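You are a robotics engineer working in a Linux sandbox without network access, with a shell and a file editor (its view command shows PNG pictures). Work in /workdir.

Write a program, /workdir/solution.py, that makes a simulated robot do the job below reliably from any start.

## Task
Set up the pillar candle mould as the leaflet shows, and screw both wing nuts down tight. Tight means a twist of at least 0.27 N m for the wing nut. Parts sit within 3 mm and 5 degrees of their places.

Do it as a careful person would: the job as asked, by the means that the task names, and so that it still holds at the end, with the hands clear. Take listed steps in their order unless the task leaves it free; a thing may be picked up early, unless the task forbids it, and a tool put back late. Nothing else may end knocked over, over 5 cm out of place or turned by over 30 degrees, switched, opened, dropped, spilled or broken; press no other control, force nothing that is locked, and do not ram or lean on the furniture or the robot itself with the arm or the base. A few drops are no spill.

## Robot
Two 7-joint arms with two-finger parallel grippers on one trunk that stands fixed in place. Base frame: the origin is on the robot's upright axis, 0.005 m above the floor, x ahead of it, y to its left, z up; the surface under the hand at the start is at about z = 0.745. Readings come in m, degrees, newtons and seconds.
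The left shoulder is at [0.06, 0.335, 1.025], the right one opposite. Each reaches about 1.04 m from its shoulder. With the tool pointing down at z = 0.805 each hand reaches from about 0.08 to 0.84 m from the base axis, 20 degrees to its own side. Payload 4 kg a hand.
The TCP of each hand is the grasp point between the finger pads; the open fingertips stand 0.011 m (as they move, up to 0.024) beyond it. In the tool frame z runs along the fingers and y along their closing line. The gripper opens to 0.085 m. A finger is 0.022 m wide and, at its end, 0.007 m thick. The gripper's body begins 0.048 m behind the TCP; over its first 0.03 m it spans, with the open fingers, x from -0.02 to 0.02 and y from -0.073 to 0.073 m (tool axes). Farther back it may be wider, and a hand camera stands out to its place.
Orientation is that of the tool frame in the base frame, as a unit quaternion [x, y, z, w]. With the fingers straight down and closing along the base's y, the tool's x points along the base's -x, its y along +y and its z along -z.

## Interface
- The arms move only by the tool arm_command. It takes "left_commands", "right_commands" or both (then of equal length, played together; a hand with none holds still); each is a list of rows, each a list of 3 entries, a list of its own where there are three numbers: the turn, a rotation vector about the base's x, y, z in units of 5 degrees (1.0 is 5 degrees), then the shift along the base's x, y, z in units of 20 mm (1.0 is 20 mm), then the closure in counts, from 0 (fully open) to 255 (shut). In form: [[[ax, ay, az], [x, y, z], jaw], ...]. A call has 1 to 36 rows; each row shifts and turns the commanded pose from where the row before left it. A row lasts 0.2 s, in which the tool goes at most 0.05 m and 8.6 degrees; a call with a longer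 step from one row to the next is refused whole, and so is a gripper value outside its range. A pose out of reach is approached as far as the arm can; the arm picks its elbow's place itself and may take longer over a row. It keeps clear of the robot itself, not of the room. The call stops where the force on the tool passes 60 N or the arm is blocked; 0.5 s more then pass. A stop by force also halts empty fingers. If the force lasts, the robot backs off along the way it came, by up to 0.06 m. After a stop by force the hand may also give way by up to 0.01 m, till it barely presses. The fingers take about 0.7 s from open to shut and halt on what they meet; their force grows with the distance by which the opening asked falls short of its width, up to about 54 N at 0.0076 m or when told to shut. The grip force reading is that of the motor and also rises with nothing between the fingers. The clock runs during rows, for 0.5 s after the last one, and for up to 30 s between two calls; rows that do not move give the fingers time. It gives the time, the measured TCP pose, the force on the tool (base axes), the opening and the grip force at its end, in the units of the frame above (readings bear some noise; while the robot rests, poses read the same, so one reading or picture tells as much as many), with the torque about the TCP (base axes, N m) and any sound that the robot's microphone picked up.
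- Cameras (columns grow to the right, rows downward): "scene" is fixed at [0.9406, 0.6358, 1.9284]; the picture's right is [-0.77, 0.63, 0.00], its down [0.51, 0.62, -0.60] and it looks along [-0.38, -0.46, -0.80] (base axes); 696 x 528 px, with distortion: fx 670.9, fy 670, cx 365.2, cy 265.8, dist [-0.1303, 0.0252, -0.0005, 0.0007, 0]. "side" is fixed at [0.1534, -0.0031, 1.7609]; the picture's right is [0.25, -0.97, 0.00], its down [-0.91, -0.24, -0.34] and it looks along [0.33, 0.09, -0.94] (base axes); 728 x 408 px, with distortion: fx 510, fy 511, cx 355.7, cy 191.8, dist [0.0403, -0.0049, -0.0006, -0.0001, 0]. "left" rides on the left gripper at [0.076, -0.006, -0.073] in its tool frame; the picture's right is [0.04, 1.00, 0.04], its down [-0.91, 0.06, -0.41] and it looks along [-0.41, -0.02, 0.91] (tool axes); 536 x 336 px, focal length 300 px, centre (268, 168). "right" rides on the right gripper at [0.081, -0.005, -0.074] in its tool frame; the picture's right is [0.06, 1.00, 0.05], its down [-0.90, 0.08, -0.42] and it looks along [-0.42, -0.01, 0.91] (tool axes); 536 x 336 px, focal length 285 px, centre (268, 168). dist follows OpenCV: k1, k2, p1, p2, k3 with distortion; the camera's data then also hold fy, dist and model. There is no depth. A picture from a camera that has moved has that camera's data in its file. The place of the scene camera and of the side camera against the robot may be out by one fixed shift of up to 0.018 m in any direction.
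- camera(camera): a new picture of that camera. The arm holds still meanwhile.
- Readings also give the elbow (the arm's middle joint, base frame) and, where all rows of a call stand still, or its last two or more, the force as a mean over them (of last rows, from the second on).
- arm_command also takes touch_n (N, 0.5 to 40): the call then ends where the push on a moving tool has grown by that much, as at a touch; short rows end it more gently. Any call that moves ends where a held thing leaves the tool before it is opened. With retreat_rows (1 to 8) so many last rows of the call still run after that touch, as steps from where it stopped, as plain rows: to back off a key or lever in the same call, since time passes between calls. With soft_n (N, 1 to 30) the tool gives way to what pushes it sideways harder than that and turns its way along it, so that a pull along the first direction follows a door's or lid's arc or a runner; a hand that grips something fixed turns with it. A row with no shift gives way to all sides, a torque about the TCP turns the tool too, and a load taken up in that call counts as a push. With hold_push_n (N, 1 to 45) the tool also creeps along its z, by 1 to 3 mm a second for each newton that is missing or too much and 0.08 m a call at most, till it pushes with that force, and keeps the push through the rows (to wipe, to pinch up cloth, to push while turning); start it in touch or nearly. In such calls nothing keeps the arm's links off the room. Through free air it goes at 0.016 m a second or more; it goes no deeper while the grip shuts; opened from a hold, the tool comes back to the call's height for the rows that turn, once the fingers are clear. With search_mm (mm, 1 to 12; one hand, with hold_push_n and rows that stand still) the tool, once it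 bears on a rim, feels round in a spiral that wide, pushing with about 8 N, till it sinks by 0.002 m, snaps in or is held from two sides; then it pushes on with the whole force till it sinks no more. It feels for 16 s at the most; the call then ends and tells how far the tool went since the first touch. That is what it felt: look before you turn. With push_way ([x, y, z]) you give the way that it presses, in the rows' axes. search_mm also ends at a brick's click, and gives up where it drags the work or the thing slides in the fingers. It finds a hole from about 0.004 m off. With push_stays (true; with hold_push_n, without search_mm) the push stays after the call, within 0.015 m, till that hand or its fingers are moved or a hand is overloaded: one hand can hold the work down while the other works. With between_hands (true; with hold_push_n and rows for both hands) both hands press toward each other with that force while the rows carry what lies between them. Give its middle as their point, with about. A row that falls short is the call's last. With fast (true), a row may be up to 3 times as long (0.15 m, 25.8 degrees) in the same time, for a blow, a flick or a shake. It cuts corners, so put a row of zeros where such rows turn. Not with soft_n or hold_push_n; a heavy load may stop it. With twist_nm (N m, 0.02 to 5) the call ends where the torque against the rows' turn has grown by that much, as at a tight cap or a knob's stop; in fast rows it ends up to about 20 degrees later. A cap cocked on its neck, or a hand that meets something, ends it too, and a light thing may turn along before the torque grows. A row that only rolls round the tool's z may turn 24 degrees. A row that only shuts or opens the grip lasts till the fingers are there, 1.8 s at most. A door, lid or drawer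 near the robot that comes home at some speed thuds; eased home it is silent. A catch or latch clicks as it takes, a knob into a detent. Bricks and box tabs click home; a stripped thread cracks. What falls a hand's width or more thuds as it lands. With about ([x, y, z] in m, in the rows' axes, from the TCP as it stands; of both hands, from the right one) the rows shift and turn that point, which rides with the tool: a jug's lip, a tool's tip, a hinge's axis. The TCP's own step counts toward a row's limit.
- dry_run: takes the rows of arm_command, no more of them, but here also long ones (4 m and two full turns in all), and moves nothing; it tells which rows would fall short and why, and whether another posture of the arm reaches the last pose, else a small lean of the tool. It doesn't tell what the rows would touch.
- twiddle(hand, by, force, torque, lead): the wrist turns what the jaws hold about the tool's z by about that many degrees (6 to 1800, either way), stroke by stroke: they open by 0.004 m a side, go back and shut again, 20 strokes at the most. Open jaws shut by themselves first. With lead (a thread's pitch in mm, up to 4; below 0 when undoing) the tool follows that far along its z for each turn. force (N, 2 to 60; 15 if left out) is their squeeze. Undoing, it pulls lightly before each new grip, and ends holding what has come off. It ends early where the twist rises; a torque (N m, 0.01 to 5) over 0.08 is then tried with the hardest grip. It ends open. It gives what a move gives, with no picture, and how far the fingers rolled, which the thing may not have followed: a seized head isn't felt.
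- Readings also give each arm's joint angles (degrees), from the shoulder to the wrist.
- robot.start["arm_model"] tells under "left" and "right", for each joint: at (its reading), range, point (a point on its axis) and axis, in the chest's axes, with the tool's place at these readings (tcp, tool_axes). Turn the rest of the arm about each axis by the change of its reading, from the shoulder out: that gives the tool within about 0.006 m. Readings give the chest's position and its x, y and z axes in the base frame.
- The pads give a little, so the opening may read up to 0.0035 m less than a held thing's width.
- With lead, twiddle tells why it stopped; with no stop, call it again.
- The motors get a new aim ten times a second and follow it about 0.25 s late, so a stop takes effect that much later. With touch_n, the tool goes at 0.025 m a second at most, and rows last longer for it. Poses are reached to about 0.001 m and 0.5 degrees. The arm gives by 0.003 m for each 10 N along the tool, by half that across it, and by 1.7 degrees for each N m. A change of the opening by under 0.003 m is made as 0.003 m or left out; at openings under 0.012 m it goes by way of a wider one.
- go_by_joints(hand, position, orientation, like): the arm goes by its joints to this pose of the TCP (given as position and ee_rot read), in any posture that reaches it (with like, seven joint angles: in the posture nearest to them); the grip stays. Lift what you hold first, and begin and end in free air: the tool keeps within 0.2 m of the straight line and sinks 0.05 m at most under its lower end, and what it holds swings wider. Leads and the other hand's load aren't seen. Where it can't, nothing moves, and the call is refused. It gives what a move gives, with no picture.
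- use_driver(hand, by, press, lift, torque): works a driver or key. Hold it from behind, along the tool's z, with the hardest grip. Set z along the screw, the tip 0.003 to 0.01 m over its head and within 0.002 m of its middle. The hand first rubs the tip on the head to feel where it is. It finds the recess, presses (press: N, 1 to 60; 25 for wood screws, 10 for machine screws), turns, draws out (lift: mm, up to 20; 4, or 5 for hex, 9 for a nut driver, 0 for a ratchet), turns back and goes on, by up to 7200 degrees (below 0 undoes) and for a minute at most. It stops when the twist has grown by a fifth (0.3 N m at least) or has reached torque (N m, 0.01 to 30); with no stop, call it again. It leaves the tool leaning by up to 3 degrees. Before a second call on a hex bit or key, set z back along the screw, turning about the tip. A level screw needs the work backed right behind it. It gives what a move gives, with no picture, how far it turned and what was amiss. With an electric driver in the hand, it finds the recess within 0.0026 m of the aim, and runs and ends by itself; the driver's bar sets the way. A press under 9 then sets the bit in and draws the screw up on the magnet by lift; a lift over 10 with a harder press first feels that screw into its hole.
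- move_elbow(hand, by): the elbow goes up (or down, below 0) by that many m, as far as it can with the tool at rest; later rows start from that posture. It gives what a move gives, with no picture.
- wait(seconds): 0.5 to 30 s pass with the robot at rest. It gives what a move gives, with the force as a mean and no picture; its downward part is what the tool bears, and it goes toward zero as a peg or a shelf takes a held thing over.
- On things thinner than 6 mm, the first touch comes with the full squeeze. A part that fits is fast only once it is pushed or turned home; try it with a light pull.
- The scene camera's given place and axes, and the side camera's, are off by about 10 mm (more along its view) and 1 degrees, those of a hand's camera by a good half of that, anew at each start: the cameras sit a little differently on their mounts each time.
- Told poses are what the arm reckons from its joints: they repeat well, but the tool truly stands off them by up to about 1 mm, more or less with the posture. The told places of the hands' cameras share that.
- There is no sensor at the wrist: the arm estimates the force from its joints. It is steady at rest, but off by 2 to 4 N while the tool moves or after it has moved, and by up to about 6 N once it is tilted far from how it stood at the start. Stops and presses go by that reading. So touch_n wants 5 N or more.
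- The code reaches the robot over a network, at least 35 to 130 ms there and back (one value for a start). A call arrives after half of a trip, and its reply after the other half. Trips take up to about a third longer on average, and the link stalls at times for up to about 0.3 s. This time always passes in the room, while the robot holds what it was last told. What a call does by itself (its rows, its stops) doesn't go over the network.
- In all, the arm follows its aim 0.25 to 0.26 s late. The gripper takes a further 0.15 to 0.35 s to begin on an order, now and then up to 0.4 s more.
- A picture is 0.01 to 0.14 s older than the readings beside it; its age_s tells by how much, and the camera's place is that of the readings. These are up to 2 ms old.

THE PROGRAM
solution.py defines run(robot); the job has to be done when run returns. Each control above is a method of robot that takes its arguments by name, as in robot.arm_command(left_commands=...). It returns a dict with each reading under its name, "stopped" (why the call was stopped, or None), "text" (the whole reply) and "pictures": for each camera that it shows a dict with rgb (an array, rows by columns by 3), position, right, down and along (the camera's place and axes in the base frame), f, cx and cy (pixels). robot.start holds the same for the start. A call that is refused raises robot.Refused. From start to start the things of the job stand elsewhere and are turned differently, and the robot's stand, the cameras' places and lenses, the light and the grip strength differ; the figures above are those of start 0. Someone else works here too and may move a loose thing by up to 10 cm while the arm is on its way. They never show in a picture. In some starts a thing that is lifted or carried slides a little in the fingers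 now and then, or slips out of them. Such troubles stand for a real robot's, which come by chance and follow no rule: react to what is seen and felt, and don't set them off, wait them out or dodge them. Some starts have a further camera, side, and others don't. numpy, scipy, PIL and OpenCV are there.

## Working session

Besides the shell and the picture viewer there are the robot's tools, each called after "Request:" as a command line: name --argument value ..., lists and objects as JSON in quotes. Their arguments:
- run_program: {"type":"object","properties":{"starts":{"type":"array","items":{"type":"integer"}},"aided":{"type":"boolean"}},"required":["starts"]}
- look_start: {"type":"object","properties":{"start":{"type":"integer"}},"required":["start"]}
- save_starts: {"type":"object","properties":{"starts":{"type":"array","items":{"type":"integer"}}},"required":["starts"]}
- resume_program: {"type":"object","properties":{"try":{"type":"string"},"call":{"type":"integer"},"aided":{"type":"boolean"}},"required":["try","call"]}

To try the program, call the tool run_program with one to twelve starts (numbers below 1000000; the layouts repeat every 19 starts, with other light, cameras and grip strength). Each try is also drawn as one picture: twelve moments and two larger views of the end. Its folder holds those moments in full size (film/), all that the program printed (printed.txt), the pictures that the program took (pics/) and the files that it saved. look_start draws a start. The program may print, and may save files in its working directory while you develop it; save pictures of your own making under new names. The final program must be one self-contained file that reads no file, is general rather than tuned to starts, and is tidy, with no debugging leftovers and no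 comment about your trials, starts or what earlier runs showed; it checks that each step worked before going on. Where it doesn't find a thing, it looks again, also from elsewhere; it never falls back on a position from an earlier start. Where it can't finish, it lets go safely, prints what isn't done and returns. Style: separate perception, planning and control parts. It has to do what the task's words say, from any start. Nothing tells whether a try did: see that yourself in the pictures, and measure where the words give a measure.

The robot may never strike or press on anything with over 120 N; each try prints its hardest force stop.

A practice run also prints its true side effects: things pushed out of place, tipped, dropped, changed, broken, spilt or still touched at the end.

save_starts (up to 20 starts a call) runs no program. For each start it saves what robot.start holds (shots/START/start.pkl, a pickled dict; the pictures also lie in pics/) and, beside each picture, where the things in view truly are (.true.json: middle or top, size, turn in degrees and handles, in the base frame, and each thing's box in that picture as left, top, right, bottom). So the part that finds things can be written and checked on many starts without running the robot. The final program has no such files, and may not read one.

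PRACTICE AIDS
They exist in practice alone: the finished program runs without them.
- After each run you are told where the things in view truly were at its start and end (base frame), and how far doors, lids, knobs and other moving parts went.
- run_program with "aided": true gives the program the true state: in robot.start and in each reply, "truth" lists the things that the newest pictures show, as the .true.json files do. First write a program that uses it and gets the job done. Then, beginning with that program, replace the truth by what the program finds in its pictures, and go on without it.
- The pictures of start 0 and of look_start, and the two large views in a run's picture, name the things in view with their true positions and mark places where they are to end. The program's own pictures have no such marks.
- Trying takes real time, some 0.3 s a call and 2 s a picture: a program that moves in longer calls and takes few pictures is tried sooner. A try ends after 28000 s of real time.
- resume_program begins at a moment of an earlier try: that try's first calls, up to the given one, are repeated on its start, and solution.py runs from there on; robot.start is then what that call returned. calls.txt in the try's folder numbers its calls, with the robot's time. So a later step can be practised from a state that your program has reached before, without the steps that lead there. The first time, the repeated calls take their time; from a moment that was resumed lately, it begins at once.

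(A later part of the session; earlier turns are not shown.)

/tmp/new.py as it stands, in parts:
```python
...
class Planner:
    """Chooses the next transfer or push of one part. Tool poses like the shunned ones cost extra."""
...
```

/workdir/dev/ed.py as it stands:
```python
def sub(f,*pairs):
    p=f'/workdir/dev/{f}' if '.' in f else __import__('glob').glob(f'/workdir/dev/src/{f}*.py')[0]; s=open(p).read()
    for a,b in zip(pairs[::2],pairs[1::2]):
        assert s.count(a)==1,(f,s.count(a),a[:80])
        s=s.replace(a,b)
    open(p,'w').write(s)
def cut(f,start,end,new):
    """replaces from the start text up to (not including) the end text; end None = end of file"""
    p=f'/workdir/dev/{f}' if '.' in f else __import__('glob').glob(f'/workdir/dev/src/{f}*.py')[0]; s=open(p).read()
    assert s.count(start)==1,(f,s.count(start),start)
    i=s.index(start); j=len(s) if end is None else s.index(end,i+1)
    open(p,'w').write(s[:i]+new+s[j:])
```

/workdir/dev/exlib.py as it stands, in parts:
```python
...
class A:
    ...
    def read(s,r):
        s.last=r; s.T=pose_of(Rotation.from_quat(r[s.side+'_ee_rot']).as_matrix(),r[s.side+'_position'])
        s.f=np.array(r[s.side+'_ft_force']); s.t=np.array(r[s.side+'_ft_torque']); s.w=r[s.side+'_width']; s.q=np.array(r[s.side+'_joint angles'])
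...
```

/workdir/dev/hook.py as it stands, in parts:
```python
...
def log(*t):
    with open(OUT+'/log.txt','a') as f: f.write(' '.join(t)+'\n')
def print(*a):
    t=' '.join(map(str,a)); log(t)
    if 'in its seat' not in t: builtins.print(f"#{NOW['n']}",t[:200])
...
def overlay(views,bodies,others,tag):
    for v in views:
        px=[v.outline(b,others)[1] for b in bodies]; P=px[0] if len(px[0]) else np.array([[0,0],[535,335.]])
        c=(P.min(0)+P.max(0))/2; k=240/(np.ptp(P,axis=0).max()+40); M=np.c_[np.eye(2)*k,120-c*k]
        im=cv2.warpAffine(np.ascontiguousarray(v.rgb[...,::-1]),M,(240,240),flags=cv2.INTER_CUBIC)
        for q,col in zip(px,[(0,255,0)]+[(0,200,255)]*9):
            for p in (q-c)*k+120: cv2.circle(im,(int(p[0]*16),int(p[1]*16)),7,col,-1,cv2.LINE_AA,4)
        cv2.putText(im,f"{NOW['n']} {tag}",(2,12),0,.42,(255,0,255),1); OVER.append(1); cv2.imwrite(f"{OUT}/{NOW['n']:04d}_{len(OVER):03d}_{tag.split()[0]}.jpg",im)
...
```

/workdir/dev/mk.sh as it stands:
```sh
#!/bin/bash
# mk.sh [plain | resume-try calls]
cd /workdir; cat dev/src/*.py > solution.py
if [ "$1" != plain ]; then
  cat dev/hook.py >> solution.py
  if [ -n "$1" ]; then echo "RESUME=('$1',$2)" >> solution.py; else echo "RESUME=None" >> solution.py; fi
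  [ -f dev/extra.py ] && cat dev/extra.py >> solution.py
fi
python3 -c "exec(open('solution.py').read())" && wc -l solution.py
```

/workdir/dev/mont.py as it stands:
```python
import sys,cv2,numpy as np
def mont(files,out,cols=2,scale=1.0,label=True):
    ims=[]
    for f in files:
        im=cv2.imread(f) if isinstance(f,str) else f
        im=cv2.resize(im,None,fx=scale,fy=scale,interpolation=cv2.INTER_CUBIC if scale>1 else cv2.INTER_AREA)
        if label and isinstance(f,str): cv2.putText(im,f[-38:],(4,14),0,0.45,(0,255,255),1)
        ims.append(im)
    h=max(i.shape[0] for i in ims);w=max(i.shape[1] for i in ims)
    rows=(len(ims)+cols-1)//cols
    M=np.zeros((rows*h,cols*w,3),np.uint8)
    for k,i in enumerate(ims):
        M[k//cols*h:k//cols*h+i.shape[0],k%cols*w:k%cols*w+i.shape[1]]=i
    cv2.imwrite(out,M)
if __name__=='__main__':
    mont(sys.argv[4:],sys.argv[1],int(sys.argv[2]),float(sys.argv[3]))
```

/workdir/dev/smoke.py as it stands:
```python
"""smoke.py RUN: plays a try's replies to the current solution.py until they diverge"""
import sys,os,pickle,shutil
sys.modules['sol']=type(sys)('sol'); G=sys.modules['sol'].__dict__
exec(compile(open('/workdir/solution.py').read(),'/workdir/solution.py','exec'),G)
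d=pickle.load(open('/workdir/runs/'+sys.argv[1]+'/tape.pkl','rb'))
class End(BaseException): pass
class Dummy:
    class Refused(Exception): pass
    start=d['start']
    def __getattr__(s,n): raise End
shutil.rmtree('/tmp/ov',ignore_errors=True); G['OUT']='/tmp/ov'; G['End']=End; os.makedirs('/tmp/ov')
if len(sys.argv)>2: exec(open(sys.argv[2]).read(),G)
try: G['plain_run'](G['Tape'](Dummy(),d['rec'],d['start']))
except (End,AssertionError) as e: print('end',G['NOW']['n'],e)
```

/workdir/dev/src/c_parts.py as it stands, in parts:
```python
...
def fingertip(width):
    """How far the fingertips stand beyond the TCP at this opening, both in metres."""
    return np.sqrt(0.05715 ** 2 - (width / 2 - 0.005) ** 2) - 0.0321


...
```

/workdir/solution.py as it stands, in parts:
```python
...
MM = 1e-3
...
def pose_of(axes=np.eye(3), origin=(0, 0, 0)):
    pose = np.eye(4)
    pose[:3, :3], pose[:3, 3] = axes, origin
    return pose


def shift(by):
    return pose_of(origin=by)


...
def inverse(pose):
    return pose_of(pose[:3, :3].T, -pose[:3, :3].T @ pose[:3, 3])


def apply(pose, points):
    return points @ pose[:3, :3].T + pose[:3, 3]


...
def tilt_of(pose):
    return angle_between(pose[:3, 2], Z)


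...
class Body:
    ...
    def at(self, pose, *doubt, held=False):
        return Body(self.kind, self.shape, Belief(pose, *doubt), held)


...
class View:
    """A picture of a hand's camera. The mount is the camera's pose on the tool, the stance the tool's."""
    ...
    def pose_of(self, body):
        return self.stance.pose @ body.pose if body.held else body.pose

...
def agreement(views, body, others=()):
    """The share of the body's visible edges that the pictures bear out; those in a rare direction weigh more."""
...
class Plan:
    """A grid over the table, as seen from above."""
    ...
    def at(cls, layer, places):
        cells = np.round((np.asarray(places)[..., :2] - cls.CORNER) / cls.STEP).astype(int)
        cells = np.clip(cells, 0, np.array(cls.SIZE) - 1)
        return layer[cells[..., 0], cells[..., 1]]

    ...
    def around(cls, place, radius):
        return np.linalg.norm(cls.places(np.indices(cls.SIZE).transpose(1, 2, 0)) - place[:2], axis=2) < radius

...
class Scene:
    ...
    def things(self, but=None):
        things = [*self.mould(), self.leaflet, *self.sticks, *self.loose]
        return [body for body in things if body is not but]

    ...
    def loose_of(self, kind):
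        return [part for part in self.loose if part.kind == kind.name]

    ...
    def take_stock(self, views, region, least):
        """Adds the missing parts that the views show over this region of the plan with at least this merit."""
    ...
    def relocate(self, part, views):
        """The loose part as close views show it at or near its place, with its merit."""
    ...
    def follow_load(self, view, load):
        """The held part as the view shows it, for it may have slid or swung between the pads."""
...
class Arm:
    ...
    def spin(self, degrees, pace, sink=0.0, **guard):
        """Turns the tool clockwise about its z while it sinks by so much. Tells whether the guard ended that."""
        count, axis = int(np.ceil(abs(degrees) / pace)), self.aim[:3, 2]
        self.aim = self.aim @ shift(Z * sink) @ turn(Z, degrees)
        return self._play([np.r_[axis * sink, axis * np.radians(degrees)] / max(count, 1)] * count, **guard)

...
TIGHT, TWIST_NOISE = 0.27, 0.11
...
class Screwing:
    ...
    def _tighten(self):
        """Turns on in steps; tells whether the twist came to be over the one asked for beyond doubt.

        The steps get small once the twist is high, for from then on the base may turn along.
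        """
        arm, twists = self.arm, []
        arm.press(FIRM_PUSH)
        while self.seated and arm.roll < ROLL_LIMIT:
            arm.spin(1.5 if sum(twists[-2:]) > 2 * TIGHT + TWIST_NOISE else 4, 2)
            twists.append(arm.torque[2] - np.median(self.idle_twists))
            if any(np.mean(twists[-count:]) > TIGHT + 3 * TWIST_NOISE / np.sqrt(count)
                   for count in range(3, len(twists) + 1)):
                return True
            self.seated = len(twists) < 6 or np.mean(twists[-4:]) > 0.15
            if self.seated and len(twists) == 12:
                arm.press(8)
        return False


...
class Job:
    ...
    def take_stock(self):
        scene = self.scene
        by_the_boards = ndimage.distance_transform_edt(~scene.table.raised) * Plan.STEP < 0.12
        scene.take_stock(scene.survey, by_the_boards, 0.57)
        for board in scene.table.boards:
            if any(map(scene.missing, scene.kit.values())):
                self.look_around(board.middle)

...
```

```bash
cd /workdir; dev/mk.sh; python3 dev/mont.py view/b143b.png 3 1 runs/046_start143/pics/{274,278,289,293,301,315}_right.png; cat dev/src/c_parts.py | sed -n '60,228p'
```

```text
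2561 solution.py
def nut_shape():
    shape = Shape(1.4).rod(0, (8.5, 7), (0, 11))
    shape.circle(0, 8.5, 0).circle(0, 5, 0).circle(0, 7, 11).circle(0, 4.2, 11)
    wing = np.array([[6.7, 0, 12], [11.1, 0, 20], [16, 0, 21.9], [19.5, 0, 19.1], [19.5, 0, 13.2],
                     [13, 0, 4], [7.9, 0, 2.5]])
    for side in (-1, 1):
        shape.prism(wing * [side, 1, 1] - Y * 1.7, wing * [side, 1, 1] + Y * 1.7)
    return shape


def fingertip(width):
    """How far the fingertips stand beyond the TCP at this opening, both in metres."""
    return np.sqrt(0.05715 ** 2 - (width / 2 - 0.005) ** 2) - 0.0321


def pad_outline(width_mm, y):
    tip = fingertip(width_mm * MM) / MM
    return np.array([[-11, y, tip - 37.5], [-11, y, tip - 3.2], [-8.3, y, tip],
                     [8.3, y, tip], [11, y, tip - 3.2], [11, y, tip - 37.5]])


@lru_cache(maxsize=None)
def fingers_shape(width_mm):
    """Both fingers with their linkage; only the pads have edges to be seen."""
    shape, inner, tip = Shape(3), width_mm / 2, fingertip(width_mm * MM) / MM
    for side in (-1, 1):
        face, back = (pad_outline(width_mm, side * (inner + depth)) for depth in (0.2, 6.9))
        shape.lines(face[:-1], face[1:]).lines(back[3:5], back[4:]).lines(face[3::2], back[3::2])
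        shape.solid(*block(22, (face[0, 1], back[0, 1]), (tip - 37.5, tip)))
        levels = [oblong(x, (side * y0, side * y1), z) for x, y0, y1, z in (
            (20, inner + 6, inner + 12, tip - 4), (22, inner + 6, inner + 17, tip - 36),
            (28, inner + 2, inner + 31, tip - 36), (40, inner + 2, inner + 33, tip - 44), (40, 5, 72, -78))]
        for low, high in ((0, 1), (2, 3), (3, 4)):
            shape.solid(levels[low], levels[high])
    return shape


def fingers(width):
    return fingers_shape(round(width / MM * 4) / 4)


def palm_shape():
    """The gripper's body and the wrist, with the cameras on them."""
    shape = Shape(8).solid(*block(40, 40, (-78, -48))).solid(oblong(64, 80, -62), oblong(76, 90, -100))
    shape.solid(ring(42, -100, 10), ring(42, -135, 10)).solid(ring(48, -135, 10), ring(48, -250, 10))
    shape.solid(ring(48, -250, 10), ring(60, -360, 10))
    shape.solid(*block((58, 106), 54, (-118, -70))).solid(*block((-55, 70), 40, (-125, -80)))
    return shape.solid(*block((30, 94), 92, (-168, -138)))


def leaflet_shape():
    """A sheet that leans back on its stand; the origin is the middle of its lower edge, x points behind it."""
    side = np.array([[0, 0, 0], [123, 0, 265], [193, 0, 0]], float)
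    left, right = side + Y * 210, side - Y * 210
    return Shape(8).solid(left, right).loop(np.array([left[0], left[1], right[1], right[0]]))


def sticks_shape(length, width):
    """The two sticks that keep the bar off a wooden board of this size."""
    shape = Shape(3)
    for side in (-width, width):
        shape.prism(*block((0.18 * length, 0.394 * length), (0.136 * side, 0.168 * side), (BOARD, BOARD + 8)))
    return shape


PALM = palm_shape()


@dataclass
class Hold:
    """Two opposite faces to grip: the point between them, the closing line and their distance (mm).

    The fingertips reach past the point by one of the depths, best first, and stand aside by one of the offsets.
    """
    point: tuple
    closing: np.ndarray
    width: float
    depths: tuple
    offsets: tuple = ()
    cost: float = 0.0


@dataclass(eq=False)
class Kind:
    """One kind of part.

    lies are the attitudes in which it rests and seats its places on the base; entry leads from a seat to
    just outside it. Let go with a tilt of up to slack degrees about its x, it still falls upright.
    """
    name: str
    scale: float
    shape: Shape
    lies: list
    holds: list
    seats: list
    entry: np.ndarray
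    symmetries: list
    squeeze: float = 1.0
    slack: float = 0.0
    screwed: bool = False

    def resting(self, attitude):
        """The pose in this attitude with the middle over the origin and the lowest point on its level."""
        middle, skin = apply(attitude, self.shape.middle), apply(attitude, self.shape.skin)
        return shift(-np.r_[middle[:2], skin[:, 2].min()]) @ attitude

    def leanings(self):
        """Attitudes all round, about 20 degrees apart, in which the part may be propped up by something."""
        ups = [lie[2, :3] for lie in self.lies]
        for tilt in np.radians(np.arange(20, 180, 20)):
            for up in ring(np.sin(tilt), np.cos(tilt), 2 * round(8 * np.sin(tilt))):
                if all(angle_between(up @ same[:3, :3], other) > 15 for same in self.symmetries for other in ups):
                    ups.append(up)
                    yield swing(up, Z)

    def levelled(self, pose):
        """Of the like poses the one with z, and then y, most upward; it is set upright if it nearly is."""
        pose = min((pose @ same for same in self.symmetries),
                   key=lambda other: (round(tilt_of(other)), other[2, 1] < -0.3))
        upright = about(apply(pose, self.shape.middle), swing(pose[:3, 2], Z)) @ pose
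        return upright if np.linalg.norm(apply(upright - pose, self.shape.skin), axis=1).max() < 2 * MM else pose

    def sits(self, offset):
        """Whether a part with this pose against its seat is properly in it; a nut may be anywhere on its thread."""
        way = apply(offset, self.shape.middle) - self.shape.middle
        if self.screwed:
            return np.linalg.norm(way * [1, 1, 0.25]) < 2.5 * MM and tilt_of(offset) < 4
        return np.linalg.norm(way) < 2.5 * MM and apart(offset, np.eye(4))[1] < 4

    def body(self, pose, *doubt):
        return Body(self.name, self.shape, Belief(pose, *doubt))


def make_kit(scale):
    """The kinds of parts by name, in the order of the leaflet."""
    def kind(name, shape, lies, holds, seats, entry, turns, **traits):
        shape, mm = shape.scaled(scale), scale * MM
        seats = [turn(Z, yaw) @ shift([x * mm, 0, z * mm]) for x, z, yaw in seats]
        symmetries = [np.eye(4)] + [about(shape.middle * Z, rotation) for rotation in turns]
        return name, Kind(name, scale, shape, [np.eye(4)] + lies, holds, seats, entry * mm, symmetries, **traits)

    any_side = [turn(axis, 180) for axis in (X, Y, Z)]
    pin_holds = [Hold((0, 0, z), heading(way), 4, (14, 7, 3), cost=cost)
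                 for z, cost in ((92, 0), (65, 2), (40, 3)) for way in range(0, 180, 30)]
    half_holds = [Hold((14, 0, 80), Y, 50, (14, 8, 2), (2.5,)), Hold((14, 0, 50), Y, 50, (8, 2), cost=2),
                  Hold((14, 0, 20), Y, 50, (14,), cost=3),
                  *(Hold((11, y, 75), X, 22, (12, 6), cost=4) for y in (-21.5, 21.5))]
    band_holds = [Hold((0, 0, 11), Y, 57.2, (2, -2), (8,)), Hold((0, 0, 11), X, 51.2, (2, -2), (8,), cost=0.5),
                  *(Hold((0, y, 11), Y, 3, (2, -2), cost=6) for y in (-27.1, 27.1))]
    bar_holds = [*(Hold((x, 0, 5), Y, 20, (3.8, 2), cost=abs(x) / 12) for x in (0, 12, -12, 24, -24, 37, -37)),
                 Hold((0, 0, 5), Z, 10, (3, 0, -4), cost=3)]
    nut_holds = [Hold((0, 0, 16), X, 39, (10, 3.5, 2.7, 2, 1.3), (4, 6.5, 8)),
                 *(Hold((0, 0, 16), heading(roll), 38.6, abs(roll) / 3 + np.array([2, 1, 0]), (7,), cost=3)
                   for roll in (-15, -8, 8, 15))]
    half_lies = [turn(Y, -90), turn(Y, 93), turn(X, 90), turn(X, -90), turn(X, 180), turn(Y, 24)]
    nut_lies = [turn(X, tilt) @ turn(Z, roll)
                for tilt, roll in ((114, 0), (96, 0), (138, 0), (180, 0), (88, 20), (88, -20))]
    return dict([
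        kind("pin", pin_shape(), [turn(X, 100), turn(X, 18)], pin_holds, [(0, 8, 0)], Z * 19,
             [turn(Z, yaw) for yaw in range(30, 360, 30)]),
        kind("half", half_shape(), half_lies, half_holds, [(0.35, 12, 0), (0.35, 12, 180)], Z * 15 + X * 3.5, []),
        kind("band", band_shape(), [turn(X, 90), turn(Y, 90)], band_holds, [(0, 56.8, 0)], Z * 62, any_side,
             squeeze=5 * MM),
        kind("bar", bar_shape(), [turn(X, 90), turn(Y, 35), turn(Y, 50)], bar_holds, [(0, 112, 0)], Z * 26, any_side,
             slack=50),
        kind("nut", nut_shape(), nut_lies, nut_holds, [(POST_X, THREAD_TOP, 0), (POST_X, THREAD_TOP, 180)], Z * 9,
             [turn(Z, 180)], slack=26, screwed=True)])
```

Request:
run_program --starts '[143]' --aided true

```text
start 143: the program ran to its end; ended at 1057 s after 701 calls; force stops 0; side effects: none; picture: runs/051_start143/film.png
truly, at the start (base frame, m): mould base middle [0.441, -0.041, 0.815], turned -100.0 degrees; wick pin middle [0.396, 0.144, 0.82], turned -162.0 degrees; mould half middle [0.521, 0.188, 0.81], turned -33.0 degrees; mould half middle [0.567, 0.322, 0.81], turned 44.0 degrees; clamp band middle [0.396, -0.226, 0.769], turned 133.0 degrees; top bar middle [0.5, -0.344, 0.769], turned 24.0 degrees; wing nut middle [0.433, -0.47, 0.764], turned -2.0 degrees; wing nut middle [0.518, -0.239, 0.763], turned -88.0 degrees; mould clamp board middle [0.43, -0.355, 0.757], turned -99.0 degrees; mould half board middle [0.472, 0.222, 0.754], turned -105.0 degrees; mould leaflet middle [0.716, -0.101, 0.881], turned -92.0 degrees
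truly, at the end (base frame, m): mould base middle [0.441, -0.041, 0.815], turned -100.0 degrees; wick pin middle [0.441, -0.041, 0.817], turned 171.0 degrees; mould half middle [0.444, -0.027, 0.812], turned 80.0 degrees; mould half middle [0.439, -0.056, 0.812], turned -100.0 degrees; clamp band middle [0.442, -0.041, 0.818], turned -100.0 degrees; top bar middle [0.441, -0.041, 0.868], turned 80.0 degrees; wing nut middle [0.452, 0.021, 0.884], turned 71.0 degrees; wing nut middle [0.431, -0.104, 0.884], turned 52.0 degrees; mould clamp board middle [0.43, -0.355, 0.757], turned -99.0 degrees
#447 A wing nut is tight.
#697 A wing nut is tight.
#701 The mould is set up and both wing nuts are tight.
```

View /workdir/view/b143b.png

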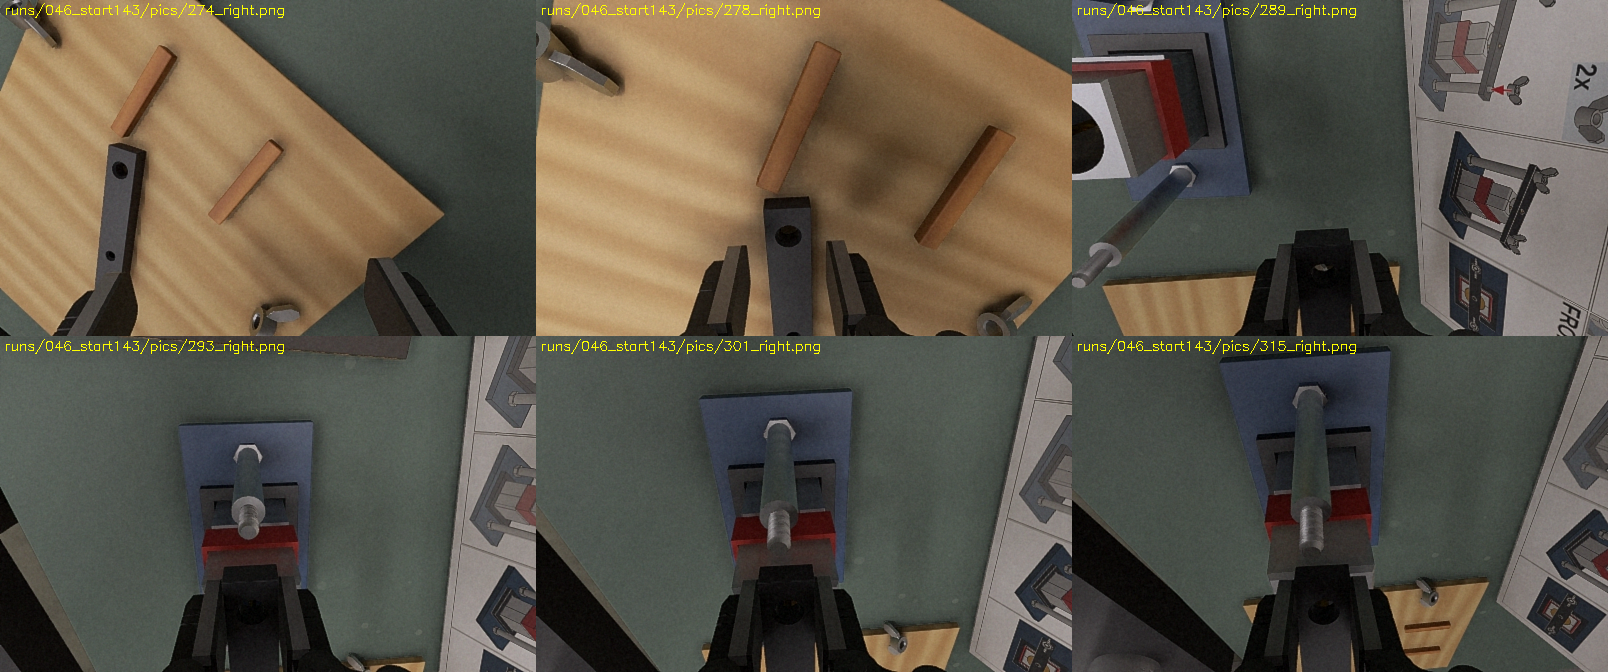

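```bash
cd /workdir; export OMP_NUM_THREADS=1 OPENBLAS_NUM_THREADS=1; grep -n "plan\|load\|pick" runs/051_start143/ov/log.txt | cut -c1-150 | head -40; grep stroke runs/051_start143/ov/log.txt | awk -F'|' '{print $2}' | awk 'NF>5'; cat > /tmp/snap3.py <<'EOF'
_old=Planner.plan
def _p(s):
    if s.part.kind=='bar': pickle.dump((s.scene,{a.side:a.mount for a in s.arms},s.part),open('/tmp/s143.pkl','wb')); raise End
    return _old(s)
Planner.plan=_p
EOF
time python3 dev/smoke.py 051_start143 /tmp/snap3.py; cat runs/046_start143/pics/289_right.json; sed -n '278,292p' runs/046_start143/calls.txt
```

```text
3:#58 106s plan right w4.1 lean 0>0 seat 0 to [440.8 -41.3 756.5] t0 0s
5:#68 126s pick w4.0 [0.3 0.1 -0.3]
6:#73 132s load pin 0.90 [-0. 0.1 0.6] [0.1 0.1 0.] err [-0.5 -0.1 0.8] t0/0
7:#77 136s load pin 0.84 [0.8 0.2 -0.1] [0.1 -0.5 0.] err [-0.1 0.1 0.5] t1/0
13:#99 163s plan left w51.1 lean 8>8 seat 1 to [440.8 -41.7 760.4] t0 0s
15:#106 174s pick w51.1 [0.1 0.3 -0.]
16:#111 186s load half 0.72 [0.3 0. -0.5] [-0. -0.2 -0.1] err [-0.6 -0.9 1.3] t0/0
17:#115 194s load half 0.69 [0.3 0. -0.4] [0. -0. -0.3] err [-0.8 -0.5 1.3] t0/0
23:#137 220s plan right w51.1 lean 0>0 seat 0 to [440.9 -41.1 760.6] t0 0s
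25:#147 238s pick w51.1 [0.3 -0.2 0.3]
26:#152 248s load half 0.71 [0.4 0.1 0.4] [-0. -0.1 0.] err [0.1 -0.4 1.1] t0/0
27:#156 258s load half 0.66 [0.5 0.1 0.4] [-0.1 -0.1 0.] err [-0.6 -0.2 0.8] t0/0
33:#176 281s plan right w58.5 lean 0>0 seat 0 to [440.8 -41.4 806.5] t0 1s
35:#183 291s pick w58.3 [0.1 0.7 -1.]
36:#188 303s load band 0.84 [0.4 -0. -0.2] [0.1 -0.7 0.2] err [-0.6 -0.5 0.1] t1/0
37:#192 308s load band 0.81 [0.3 -0.1 -0.2] [0.1 -0.7 0.1] err [-0.5 -0.3 -0.2] t1/0
43:#212 335s plan right w20.5 lean 8>0 seat 0 to [441. -41.4 863.2] t0 0s
45:#222 349s pick w20.7 [-0.1 0.3 3.2]
46:#229 357s load bar 0.77 [0. -0.2 0.1] [-0.1 0.1 -0.2] err [-0.6 -0.3 -0.1] t2/1
47:#233 360s load bar 0.78 [0.2 -0.2 0.2] [-0.1 0.2 -0.2] err [0. -0.9 -0.8] t0/1
53:#251 382s plan right w39.9 lean 39>49 seat None to [434.5 -437.7 763.6] t26 4s
55:#261 400s pick w40.1 [1.2 -0.1 1.]
56:#267 410s load nut 0.73 [0. 0. 0.7] [-0. 0.3 -0.1] err [-0. 0.7 -0.5] t48/47
59:#279 426s plan right w39.9 lean 0>0 seat 0 to [451.5 21.2 879.8] t0 0s
61:#286 439s pick w40.1 [-0.1 0. 0.2]
62:#291 450s load nut 0.80 [0.1 -0. 0.4] [0.1 -0. -0.3] err [0.2 0.3 -0.3] t0/0
63:#295 453s load nut 0.75 [0.1 -0. 0.4] [0.1 0.3 -0.1] err [-0.3 -0.1 0.2] t0/0
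81:#456 687s plan right w39.9 lean 20>29 seat None to [433.1 -310.9 770.9] t114 5s
83:#467 712s pick w40.1 [-0.1 -0.1 1.4]
84:#471 716s load nut 0.85 [0.3 0.2 0.5] [0.1 0.5 -0.5] err [-1.1 -0. -0.] t131/131
87:#483 732s plan left w39.9 lean 45>38 seat None to [429.4 -299.6 761.9] t14 3s
89:#496 758s pick w40.1 [-1.7 0.2 1.3]
90:#502 766s load nut 0.90 [0.3 -0.1 0.9] [0.1 0.2 -0.7] err [0.1 -0.6 0.3] t35/35
93:#516 791s plan right w39.9 lean 0>0 seat 1 to [430.2 -103.5 879.9] t0 0s
95:#524 807s pick w40.1 [-0.3 -0.5 0.4]
96:#531 815s load nut 0.81 [0. 0. 0.7] [-0. -0. 0.2] err [-0.1 -0.6 -0.1] t0/0
97:#535 819s load nut 0.75 [0.1 0. 0.7] [-0. 0.1 0.2] err [-0.6 -0.4 -0.3] t0/0
 9/-.09 2/.08S 27/.11 36/.10 40/.12 42/.11 41/.30 41/.25 39/.15 39/.10 39/-.02 39/.06
 28/-.08 38/-.10 42/-.12 1/.05S 27/.07 37/.05 40/.06 41/.07 43/.13 42/.20 42/.24 41/.18 42/.29 42/.48 42/.53 43/.53
 10/-.16 1/.18S 30/.20 38/.19 40/.22 41/.22 42/.17 43/.06 43/.19 43/.19 42/.03 42/.16
 10/-.08 3/.16S 35/.17 42/.17 43/.14 42/.24 43/.10 44/.21 43/.33 43/.18 44/.19
 10/-.24 1/.15S 32/.14 39/.14 41/.17 42/.13 41/.16 41/.14 42/.21 43/.26 41/.07
 34/.14 39/.14 43/.13 2/-.24S 32/-.19 41/-.19 42/-.15 45/.33 44/.45 43/.66 42/.68
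end 212 
{"position": [0.5584, -0.0267, 0.9995], "right": [0.9789, -0.194, 0.0634], "down": [-0.2031, -0.8942, 0.399], "along": [-0.0206, -0.4035, -0.9148], "f": 306.9, "cx": 268.0, "cy": 168.0, "age_s": 0.045}278 420.4 s arm_command
279 430.9 s arm_command
280 431.9 s arm_command
281 433.1 s arm_command
282 434.1 s arm_command
283 435.0 s arm_command
284 436.6 s arm_command
285 438.8 s go_by_joints
286 439.5 s arm_command
287 439.6 s camera
288 443.4 s go_by_joints
289 444.2 s arm_command
290 444.3 s camera
291 456.1 s go_by_joints
292 456.9 s arm_command
real	0m33.694s
user	0m33.099s
sys	0m0.248s
```

```bash
cd /workdir; cat > /tmp/ac.py <<'EOF'
import glob,re,numpy as np
seqs=[];fin=[]
for f in glob.glob('runs/*/ov/log.txt'):
    L=open(f).read().split('\n')
    for i,l in enumerate(L):
        if ' stroke ' in l and '|' in l:
            t=re.findall(r'(-?\d+)/(-?\d*\.\d+)(S?)',l.split('|')[1])
            k=[j for j,x in enumerate(t) if x[2]]
            if not k: continue
            v=[float(x[1]) for x in t[k[0]+3:]]
            (fin if any('tight' in m for m in L[i+1:i+2]) else seqs).append(v)
S=[np.array(v[-6:]) for v in seqs if 6<=len(v)<=8]
A=np.array(S); print(len(A),A.mean(0),A.std(0)); print(np.corrcoef(A.T).round(2))
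R=[]
for v in fin:
    if len(v)>=8:
        v=np.array(v); x=np.arange(len(v)); r=v-np.polyval(np.polyfit(x,v,1),x); R.append(r)
print(len(R),'sd',np.concatenate(R).std(),'diff sd',[np.concatenate([r[k:]-r[:-k] for r in R]).std().round(3) for k in (1,2,3,4)])
EOF
python3 /tmp/ac.py
cat > /tmp/sim.py <<'EOF'
import numpy as np
rng=np.random.default_rng(0)
def one(small,big,thr,slip,slope,minn,extra,rho=0.6):
    b=rng.normal(0.03,0.04)
    idle=np.median([0.11,*rng.normal(b,0.11,7)])
    tw=rng.uniform(0.05,0.4); ts=[]; turned=0; e=rng.normal(0,.11)
    def step(st):
        nonlocal tw,turned
        new=tw+slope*st
        lim=slip*(1.2 if len(ts)>=12 else 1)
        if new>lim: turned+=(new-max(lim,tw))/slope; new=max(lim,tw)
        tw=new
    while True:
        step(small if sum(ts[-2:])>2*thr else big)
        e=rho*e+np.sqrt(1-rho**2)*rng.normal(0,.11)
        ts.append(tw+b+e-idle)
        c=np.cumsum(ts[::-1]); n=np.arange(1,len(ts)+1)
        if ((c/n>0.27+0.33/np.sqrt(n))&(n>=minn)).any() or len(ts)>90: step(extra); return tw,turned,len(ts)
for slip in (0.52,):
  for a in ((4,4,.27,3,0),(1.5,4,.325,3,0),(1.5,4,.325,6,0),(1.5,4,.325,8,0),(2,4,.325,6,0),(1.5,4,.38,6,0),(1.5,4,.325,3,4),(1,4,.38,8,0)):
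    r=np.array([one(*a[:3],slip,0.012,*a[3:]) for _ in range(8000)])
    print(slip,a,'P(<.27) %.4f P(<.32) %.4f mean %.2f turned mean %.1f p95 %.1f p99 %.1f'%((r[:,0]<.27).mean(),(r[:,0]<.32).mean(),r[:,0].mean(),r[:,1].mean(),*np.percentile(r[:,1],[95,99])))
EOF
python3 /tmp/sim.py
```

```text
84 [0.11130952 0.08071429 0.08309524 0.05738095 0.04357143 0.00238095] [0.1433924  0.14130165 0.12285276 0.11880475 0.11448272 0.14679609]
[[1.   0.76 0.61 0.32 0.17 0.04]
 [0.76 1.   0.64 0.43 0.18 0.05]
 [0.61 0.64 1.   0.58 0.45 0.27]
 [0.32 0.43 0.58 1.   0.66 0.51]
 [0.17 0.18 0.45 0.66 1.   0.56]
 [0.04 0.05 0.27 0.51 0.56 1.  ]]
20 sd 0.07832300055317806 diff sd [np.float64(0.121), np.float64(0.13), np.float64(0.119), np.float64(0.119)]
0.52 (4, 4, 0.27, 3, 0) P(<.27) 0.0011 P(<.32) 0.0055 mean 0.50 turned mean 4.9 p95 20.8 p99 30.6
0.52 (1.5, 4, 0.325, 3, 0) P(<.27) 0.0032 P(<.32) 0.0190 mean 0.48 turned mean 1.8 p95 10.7 p99 19.5
0.52 (1.5, 4, 0.325, 6, 0) P(<.27) 0.0014 P(<.32) 0.0076 mean 0.49 turned mean 2.3 p95 11.2 p99 19.3
0.52 (1.5, 4, 0.325, 8, 0) P(<.27) 0.0001 P(<.32) 0.0022 mean 0.50 turned mean 3.0 p95 11.6 p99 19.0
0.52 (2, 4, 0.325, 6, 0) P(<.27) 0.0001 P(<.32) 0.0031 mean 0.50 turned mean 3.2 p95 13.6 p99 22.9
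0.52 (1.5, 4, 0.38, 6, 0) P(<.27) 0.0004 P(<.32) 0.0053 mean 0.50 turned mean 3.7 p95 16.7 p99 27.4
0.52 (1.5, 4, 0.325, 3, 4) P(<.27) 0.0005 P(<.32) 0.0043 mean 0.51 turned mean 3.2 p95 13.1 p99 22.1
0.52 (1, 4, 0.38, 8, 0) P(<.27) 0.0005 P(<.32) 0.0022 mean 0.50 turned mean 3.4 p95 15.1 p99 25.3
```

```bash
cd /workdir; sed -i 's/def one(small,big,thr,slip,slope,minn,extra,rho=0.6)/def one(small,big,thr,slip,slope,minn,K,extra=0,rho=0.65)/; s/0.27+0.33\/np.sqrt(n)/0.27+K*0.11\/np.sqrt(n)/' /tmp/sim.py; python3 - <<'EOF'
s=open('/tmp/sim.py').read(); s=s[:s.index('for slip in')]
exec(s)
for slip,slope in ((0.52,0.012),(2,0.02)):
  for a in ((4,4,.27,3,3),(1.5,4,.325,3,4),(1.5,4,.325,4,4),(1.5,4,.27,4,4),(1,4,.325,4,4),(1.5,4,.325,8,3),(1.5,4,.325,5,3.5)):
    r=np.array([one(*a[:3],slip,slope,*a[3:]) for _ in range(10000)])
    print(slip,a,'P(<.27) %.4f P(<.32) %.4f mean %.2f p99 %.2f turned mean %.1f p95 %.1f p99 %.1f'%((r[:,0]<.27).mean(),(r[:,0]<.32).mean(),r[:,0].mean(),np.percentile(r[:,0],99),r[:,1].mean(),*np.percentile(r[:,1],[95,99])))
EOF
grep -il "crack\|strip" runs/*/ov/log.txt | head
```

```text
0.52 (4, 4, 0.27, 3, 3) P(<.27) 0.0011 P(<.32) 0.0063 mean 0.50 p99 0.62 turned mean 5.2 p95 21.8 p99 32.1
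0.52 (1.5, 4, 0.325, 3, 4) P(<.27) 0.0009 P(<.32) 0.0061 mean 0.50 p99 0.62 turned mean 2.9 p95 13.7 p99 23.0
0.52 (1.5, 4, 0.325, 4, 4) P(<.27) 0.0013 P(<.32) 0.0060 mean 0.50 p99 0.62 turned mean 2.9 p95 13.6 p99 21.7
0.52 (1.5, 4, 0.27, 4, 4) P(<.27) 0.0012 P(<.32) 0.0067 mean 0.50 p99 0.62 turned mean 1.8 p95 9.6 p99 16.4
0.52 (1, 4, 0.325, 4, 4) P(<.27) 0.0016 P(<.32) 0.0093 mean 0.49 p99 0.62 turned mean 2.2 p95 11.9 p99 21.0
0.52 (1.5, 4, 0.325, 8, 3) P(<.27) 0.0003 P(<.32) 0.0035 mean 0.50 p99 0.62 turned mean 3.1 p95 12.1 p99 21.4
0.52 (1.5, 4, 0.325, 5, 3.5) P(<.27) 0.0009 P(<.32) 0.0074 mean 0.50 p99 0.62 turned mean 2.6 p95 13.3 p99 22.3
2 (4, 4, 0.27, 3, 3) P(<.27) 0.0000 P(<.32) 0.0007 mean 0.61 p99 0.82 turned mean 0.0 p95 0.0 p99 0.0
2 (1.5, 4, 0.325, 3, 4) P(<.27) 0.0003 P(<.32) 0.0014 mean 0.57 p99 0.78 turned mean 0.0 p95 0.0 p99 0.0
2 (1.5, 4, 0.325, 4, 4) P(<.27) 0.0000 P(<.32) 0.0012 mean 0.58 p99 0.77 turned mean 0.0 p95 0.0 p99 0.0
2 (1.5, 4, 0.27, 4, 4) P(<.27) 0.0000 P(<.32) 0.0011 mean 0.57 p99 0.75 turned mean 0.0 p95 0.0 p99 0.0
2 (1, 4, 0.325, 4, 4) P(<.27) 0.0000 P(<.32) 0.0027 mean 0.56 p99 0.76 turned mean 0.0 p95 0.0 p99 0.0
2 (1.5, 4, 0.325, 8, 3) P(<.27) 0.0000 P(<.32) 0.0000 mean 0.63 p99 0.79 turned mean 0.0 p95 0.0 p99 0.0
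2 (1.5, 4, 0.325, 5, 3.5) P(<.27) 0.0000 P(<.32) 0.0012 mean 0.58 p99 0.77 turned mean 0.0 p95 0.0 p99 0.0
```

```bash
cd /workdir; python3 - <<'EOF'
s=open('/tmp/sim.py').read(); s=s[:s.index('for slip in')].replace("small if sum(ts[-2:])>2*thr else big","np.interp(sum(ts[-2:])/2,thr,(big,small))")
exec(s)
for slip,slope in ((0.52,0.012),(2,0.02),(2,0.04)):
  for a in ((.5,4,(.2,.55),8,3),(.5,4,(.27,.54),8,3),(.5,4,(.15,.5),8,3),(.5,4,(.27,.54),6,3)):
    r=np.array([one(*a[:3],slip,slope,*a[3:]) for _ in range(10000)])
    print(slip,slope,a,'P(<.27) %.4f P(<.32) %.4f mean %.2f p99 %.2f turned mean %.1f p95 %.1f p99 %.1f'%((r[:,0]<.27).mean(),(r[:,0]<.32).mean(),r[:,0].mean(),np.percentile(r[:,0],99),r[:,1].mean(),*np.percentile(r[:,1],[95,99])))
EOF
```

```text
0.52 0.012 (0.5, 4, (0.2, 0.55), 8, 3) P(<.27) 0.0002 P(<.32) 0.0031 mean 0.50 p99 0.62 turned mean 2.6 p95 12.4 p99 20.2
0.52 0.012 (0.5, 4, (0.27, 0.54), 8, 3) P(<.27) 0.0001 P(<.32) 0.0020 mean 0.50 p99 0.62 turned mean 3.6 p95 15.3 p99 24.4
0.52 0.012 (0.5, 4, (0.15, 0.5), 8, 3) P(<.27) 0.0013 P(<.32) 0.0102 mean 0.49 p99 0.62 turned mean 1.4 p95 8.4 p99 15.4
0.52 0.012 (0.5, 4, (0.27, 0.54), 6, 3) P(<.27) 0.0016 P(<.32) 0.0080 mean 0.49 p99 0.62 turned mean 3.1 p95 15.1 p99 24.7
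2 0.02 (0.5, 4, (0.2, 0.55), 8, 3) P(<.27) 0.0000 P(<.32) 0.0000 mean 0.59 p99 0.76 turned mean 0.0 p95 0.0 p99 0.0
2 0.02 (0.5, 4, (0.27, 0.54), 8, 3) P(<.27) 0.0000 P(<.32) 0.0000 mean 0.60 p99 0.78 turned mean 0.0 p95 0.0 p99 0.0
2 0.02 (0.5, 4, (0.15, 0.5), 8, 3) P(<.27) 0.0000 P(<.32) 0.0003 mean 0.56 p99 0.73 turned mean 0.0 p95 0.0 p99 0.0
2 0.02 (0.5, 4, (0.27, 0.54), 6, 3) P(<.27) 0.0000 P(<.32) 0.0004 mean 0.57 p99 0.77 turned mean 0.0 p95 0.0 p99 0.0
2 0.04 (0.5, 4, (0.2, 0.55), 8, 3) P(<.27) 0.0000 P(<.32) 0.0000 mean 0.74 p99 0.91 turned mean 0.0 p95 0.0 p99 0.0
2 0.04 (0.5, 4, (0.27, 0.54), 8, 3) P(<.27) 0.0000 P(<.32) 0.0000 mean 0.75 p99 0.92 turned mean 0.0 p95 0.0 p99 0.0
2 0.04 (0.5, 4, (0.15, 0.5), 8, 3) P(<.27) 0.0000 P(<.32) 0.0000 mean 0.70 p99 0.86 turned mean 0.0 p95 0.0 p99 0.0
2 0.04 (0.5, 4, (0.27, 0.54), 6, 3) P(<.27) 0.0000 P(<.32) 0.0000 mean 0.71 p99 0.89 turned mean 0.0 p95 0.0 p99 0.0
```

```bash
cd /workdir; export OMP_NUM_THREADS=1 OPENBLAS_NUM_THREADS=1; cat > /tmp/e.py <<'EOF'
from ed import *
sub('h2', '''arm.spin(1.5 if sum(twists[-2:]) > 2 * TIGHT + TWIST_NOISE else 4, 2)''', '''arm.spin(np.interp(sum(twists[-2:]) / 2, (0.2, 0.55), (4, 0.5)), 2)''',
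 '''range(3, len(twists) + 1)''', '''range(8, len(twists) + 1)''')
EOF
cd dev; PYTHONPATH=. python3 /tmp/e.py; cd ..; dev/mk.sh; sed -n '1,58p' dev/src/c_parts.py; cat > /tmp/h143.py <<'EOF'
import sys,glob,pickle,json,time
sys.modules['sol']=type(sys)('sol'); G=sys.modules['sol'].__dict__
exec(compile(open('/workdir/solution.py').read(),'sol','exec'),G); globals().update({k:v for k,v in G.items() if not k.startswith('__') and k!='print'})
import shutil,os; shutil.rmtree('/tmp/ov',ignore_errors=True); os.makedirs('/tmp/ov'); G['OUT']='/tmp/ov'
s,M,part=pickle.load(open('/tmp/s143.pkl','rb')); s.loose.remove(part)
def V(n,w=0.085):
    f=glob.glob(f'runs/046_start143/pics/{n}_*.json')[0]; p=json.load(open(f)); p['rgb']=cv2.imread(f[:-4]+'png')[...,::-1].copy(); return View(p,M[f.split('_')[-1][:-5]],w)
EOF
cat > /tmp/t1.py <<'EOF'
exec(open('/tmp/h143.py').read())
views=[V(270),V(274)]
s.take_stock(views,Plan.around(part.middle,.22),.4); b=s.loose_of(s.kit['bar'])[0]; m,b2=s.relocate(b,views); s.loose.remove(b); print(m,b2.middle/MM,tilt_of(b2.pose))
t=V(278).stance.pose; L=inverse(t)@b2.pose; print(L[:3,:3].round(2),apply(L,b2.shape.middle)/MM, fingertip(.0205)/MM)
L=shift(Z*(fingertip(.0205)-3.8*MM-apply(L,b2.shape.middle)[2]))@L; L=pose_of(L[:3,:3].round(),L[:3,3]*[1,0,1])
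load=b2.at(L,held=True); pickle.dump(L,open('/tmp/L143.pkl','wb'))
for n in (289,293,297,301,305,309,315):
    v=V(n,0.0206); print(n,'as grasped %.2f'%agreement([v],b2.at(L,held=True),s.things())); overlay([v],[b2.at(L,held=True)],s.things(),'grasp')
    load=s.follow_load(v,load)
print(open('/tmp/ov/log.txt').read())
EOF
python3 /tmp/t1.py; python3 dev/mont.py view/o143.png 4 1.7 $(ls /tmp/ov/*grasp*.jpg /tmp/ov/*load*.jpg | sort | head -8)
```

```text
2561 solution.py
# ======================================================================
# Models: the kit, the gripper and the furniture, in millimetres
# ======================================================================

POST_X, STUD_TOP, THREAD_TOP, BAR_TOP, PITCH, BOARD = 62.0, 131.0, 129.0, 122.0, 1.25, 11.5


def base_shape():
    shape = Shape(3).prism(*block(170, 96, (0, 12))).circle(0, 22.2, 12)
    shape.loop(oblong(80.6, 74.6, 20)).loop(oblong(80.6, 74.6, 12))
    shape.loop(oblong(60.6, 54.6, 20)).loop(oblong(57, 51, 12))
    for side in (-1, 1):
        x = side * POST_X
        shape.solid(*block((side * 28.3, side * 40.3), 74.6, (12, 20)))
        shape.solid(*block(80.6, (side * 25.3, side * 37.3), (12, 20)))
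        shape.solid(ring(10, 12, 8) + X * x, ring(10, 17, 8) + X * x)
        shape.rod(x, (7.5, 7.5), (17, 112)).circle(x, 7.5, 112)
        shape.rod(x, (3.95, 3.95), (112, STUD_TOP - 1)).circle(x, 3, STUD_TOP)
    return shape


def pin_shape():
    shape = Shape(2).rod(0, (21.1, 21.1), (0, 3)).circle(0, 21.1, 3)
    return shape.rod(0, (2, 2), (3, 113.5)).rod(0, (2, 0.7), (113.5, 118))


def half_shape():
    def rim(x, y, z):
        return np.array([[0, -y, z], [x, -y, z], [x, y, z], [0, y, z]], float)

    shape = Shape(3).solid(*block((18, 22), 50, (0, 96.4))).solid(*block((18, 28), 50, (0, 44.8)))
    arc = np.array([heading(angle) * 18 for angle in np.linspace(-90, 90, 11)])
    for a, b in zip(arc, arc[1:]):
        wall = np.array([a, [20.7, a[1], 0], [20.7, b[1], 0], b])
        shape.solid(wall, wall + Z * 99.8)
    for line in (rim(20.7, 23.7, 99.8), rim(22, 25, 96.4), rim(28, 25, 0), arc, arc + Z * 99.8):
        shape.lines(line[:-1], line[1:])
    for side in (-1, 1):
        y, lip = side * 25, side * 18
        shape.solid(*block((0, 22), (lip, y), (0, 96.4))).solid(*block((0, 20.7), (lip, side * 23.7), (96, 99.8)))
        shape.lines([[0, y, 0], [0, lip, 0], [22, y, 44.8], [28, y, 0]],
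                    [[0, y, 96.4], [0, lip, 99.8], [22, y, 96.4], [28, y, 44.8]])
    return shape.loop(oblong((22, 28), 50, 44.8))


def band_shape():
    shape = Shape(3).lines(*block(51.2, 57.2, (0, 22)))
    for side, z in ((-1, 0), (1, 22)):
        shape.solid(*block((side * 22.6, side * 25.6), 57.2, (0, 22)))
        shape.solid(*block(51.2, (side * 25.6, side * 28.6), (0, 22)))
        shape.loop(oblong(51.2, 57.2, z)).loop(oblong(45.2, 51.2, z))
    return shape


def bar_shape():
    shape = Shape(3).prism(*block(152, 20, (0, 10))).circle(0, 3.9, 10)
    return shape.circle(POST_X, 5.7, 10).circle(-POST_X, 5.7, 10)

0.9001727119078964 [ 407.9 -353.4  763.7] 0.00011459347208369784
[[ 1. -0. -0.]
 [-0. -1. -0.]
 [-0.  0. -1.]] [-61.1   0.6  42. ] 24.808347366621014
289 as grasped 0.27
293 as grasped 0.27
297 as grasped 0.29
301 as grasped 0.27
305 as grasped 0.27
309 as grasped 0.26
315 as grasped 0.23
#0 0s stock ['bar [407.9 -353.4] t0']
#0 0s relocate bar 0.90 2 moved [-0. 0. -0.] at [407.9 -353.4 763.7] t0
#0 0s load bar 0.60 [-2.1 -0. 1.3] [-0. 2.4 -0.] at [533. -168.1 898.8] t2
#0 0s load bar 0.68 [0.1 -0. -0.3] [-0. -0.1 0.] at [436.8 -66. 891.2] t2
#0 0s load bar 0.65 [-0.5 -0. -3.3] [-0. -3.4 0.] at [436.3 -68. 919.] t5
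#0 0s load bar 0.67 [-0.1 0. -0.2] [0. -0.1 -0.] at [436. -68.3 893.4] t10
#0 0s load bar 0.58 [-0.1 0. 0.] [-0. 0. -0.] at [436. -67.9 938.6] t15
#0 0s load bar 0.60 [-0. 0. 0.] [-0. 0. -0.] at [436.2 -66.6 907.5] t21
#0 0s load bar 0.61 [-0. -0. 0.1] [-0. 0. 0.] at [435.2 -67. 905.9] t21
```

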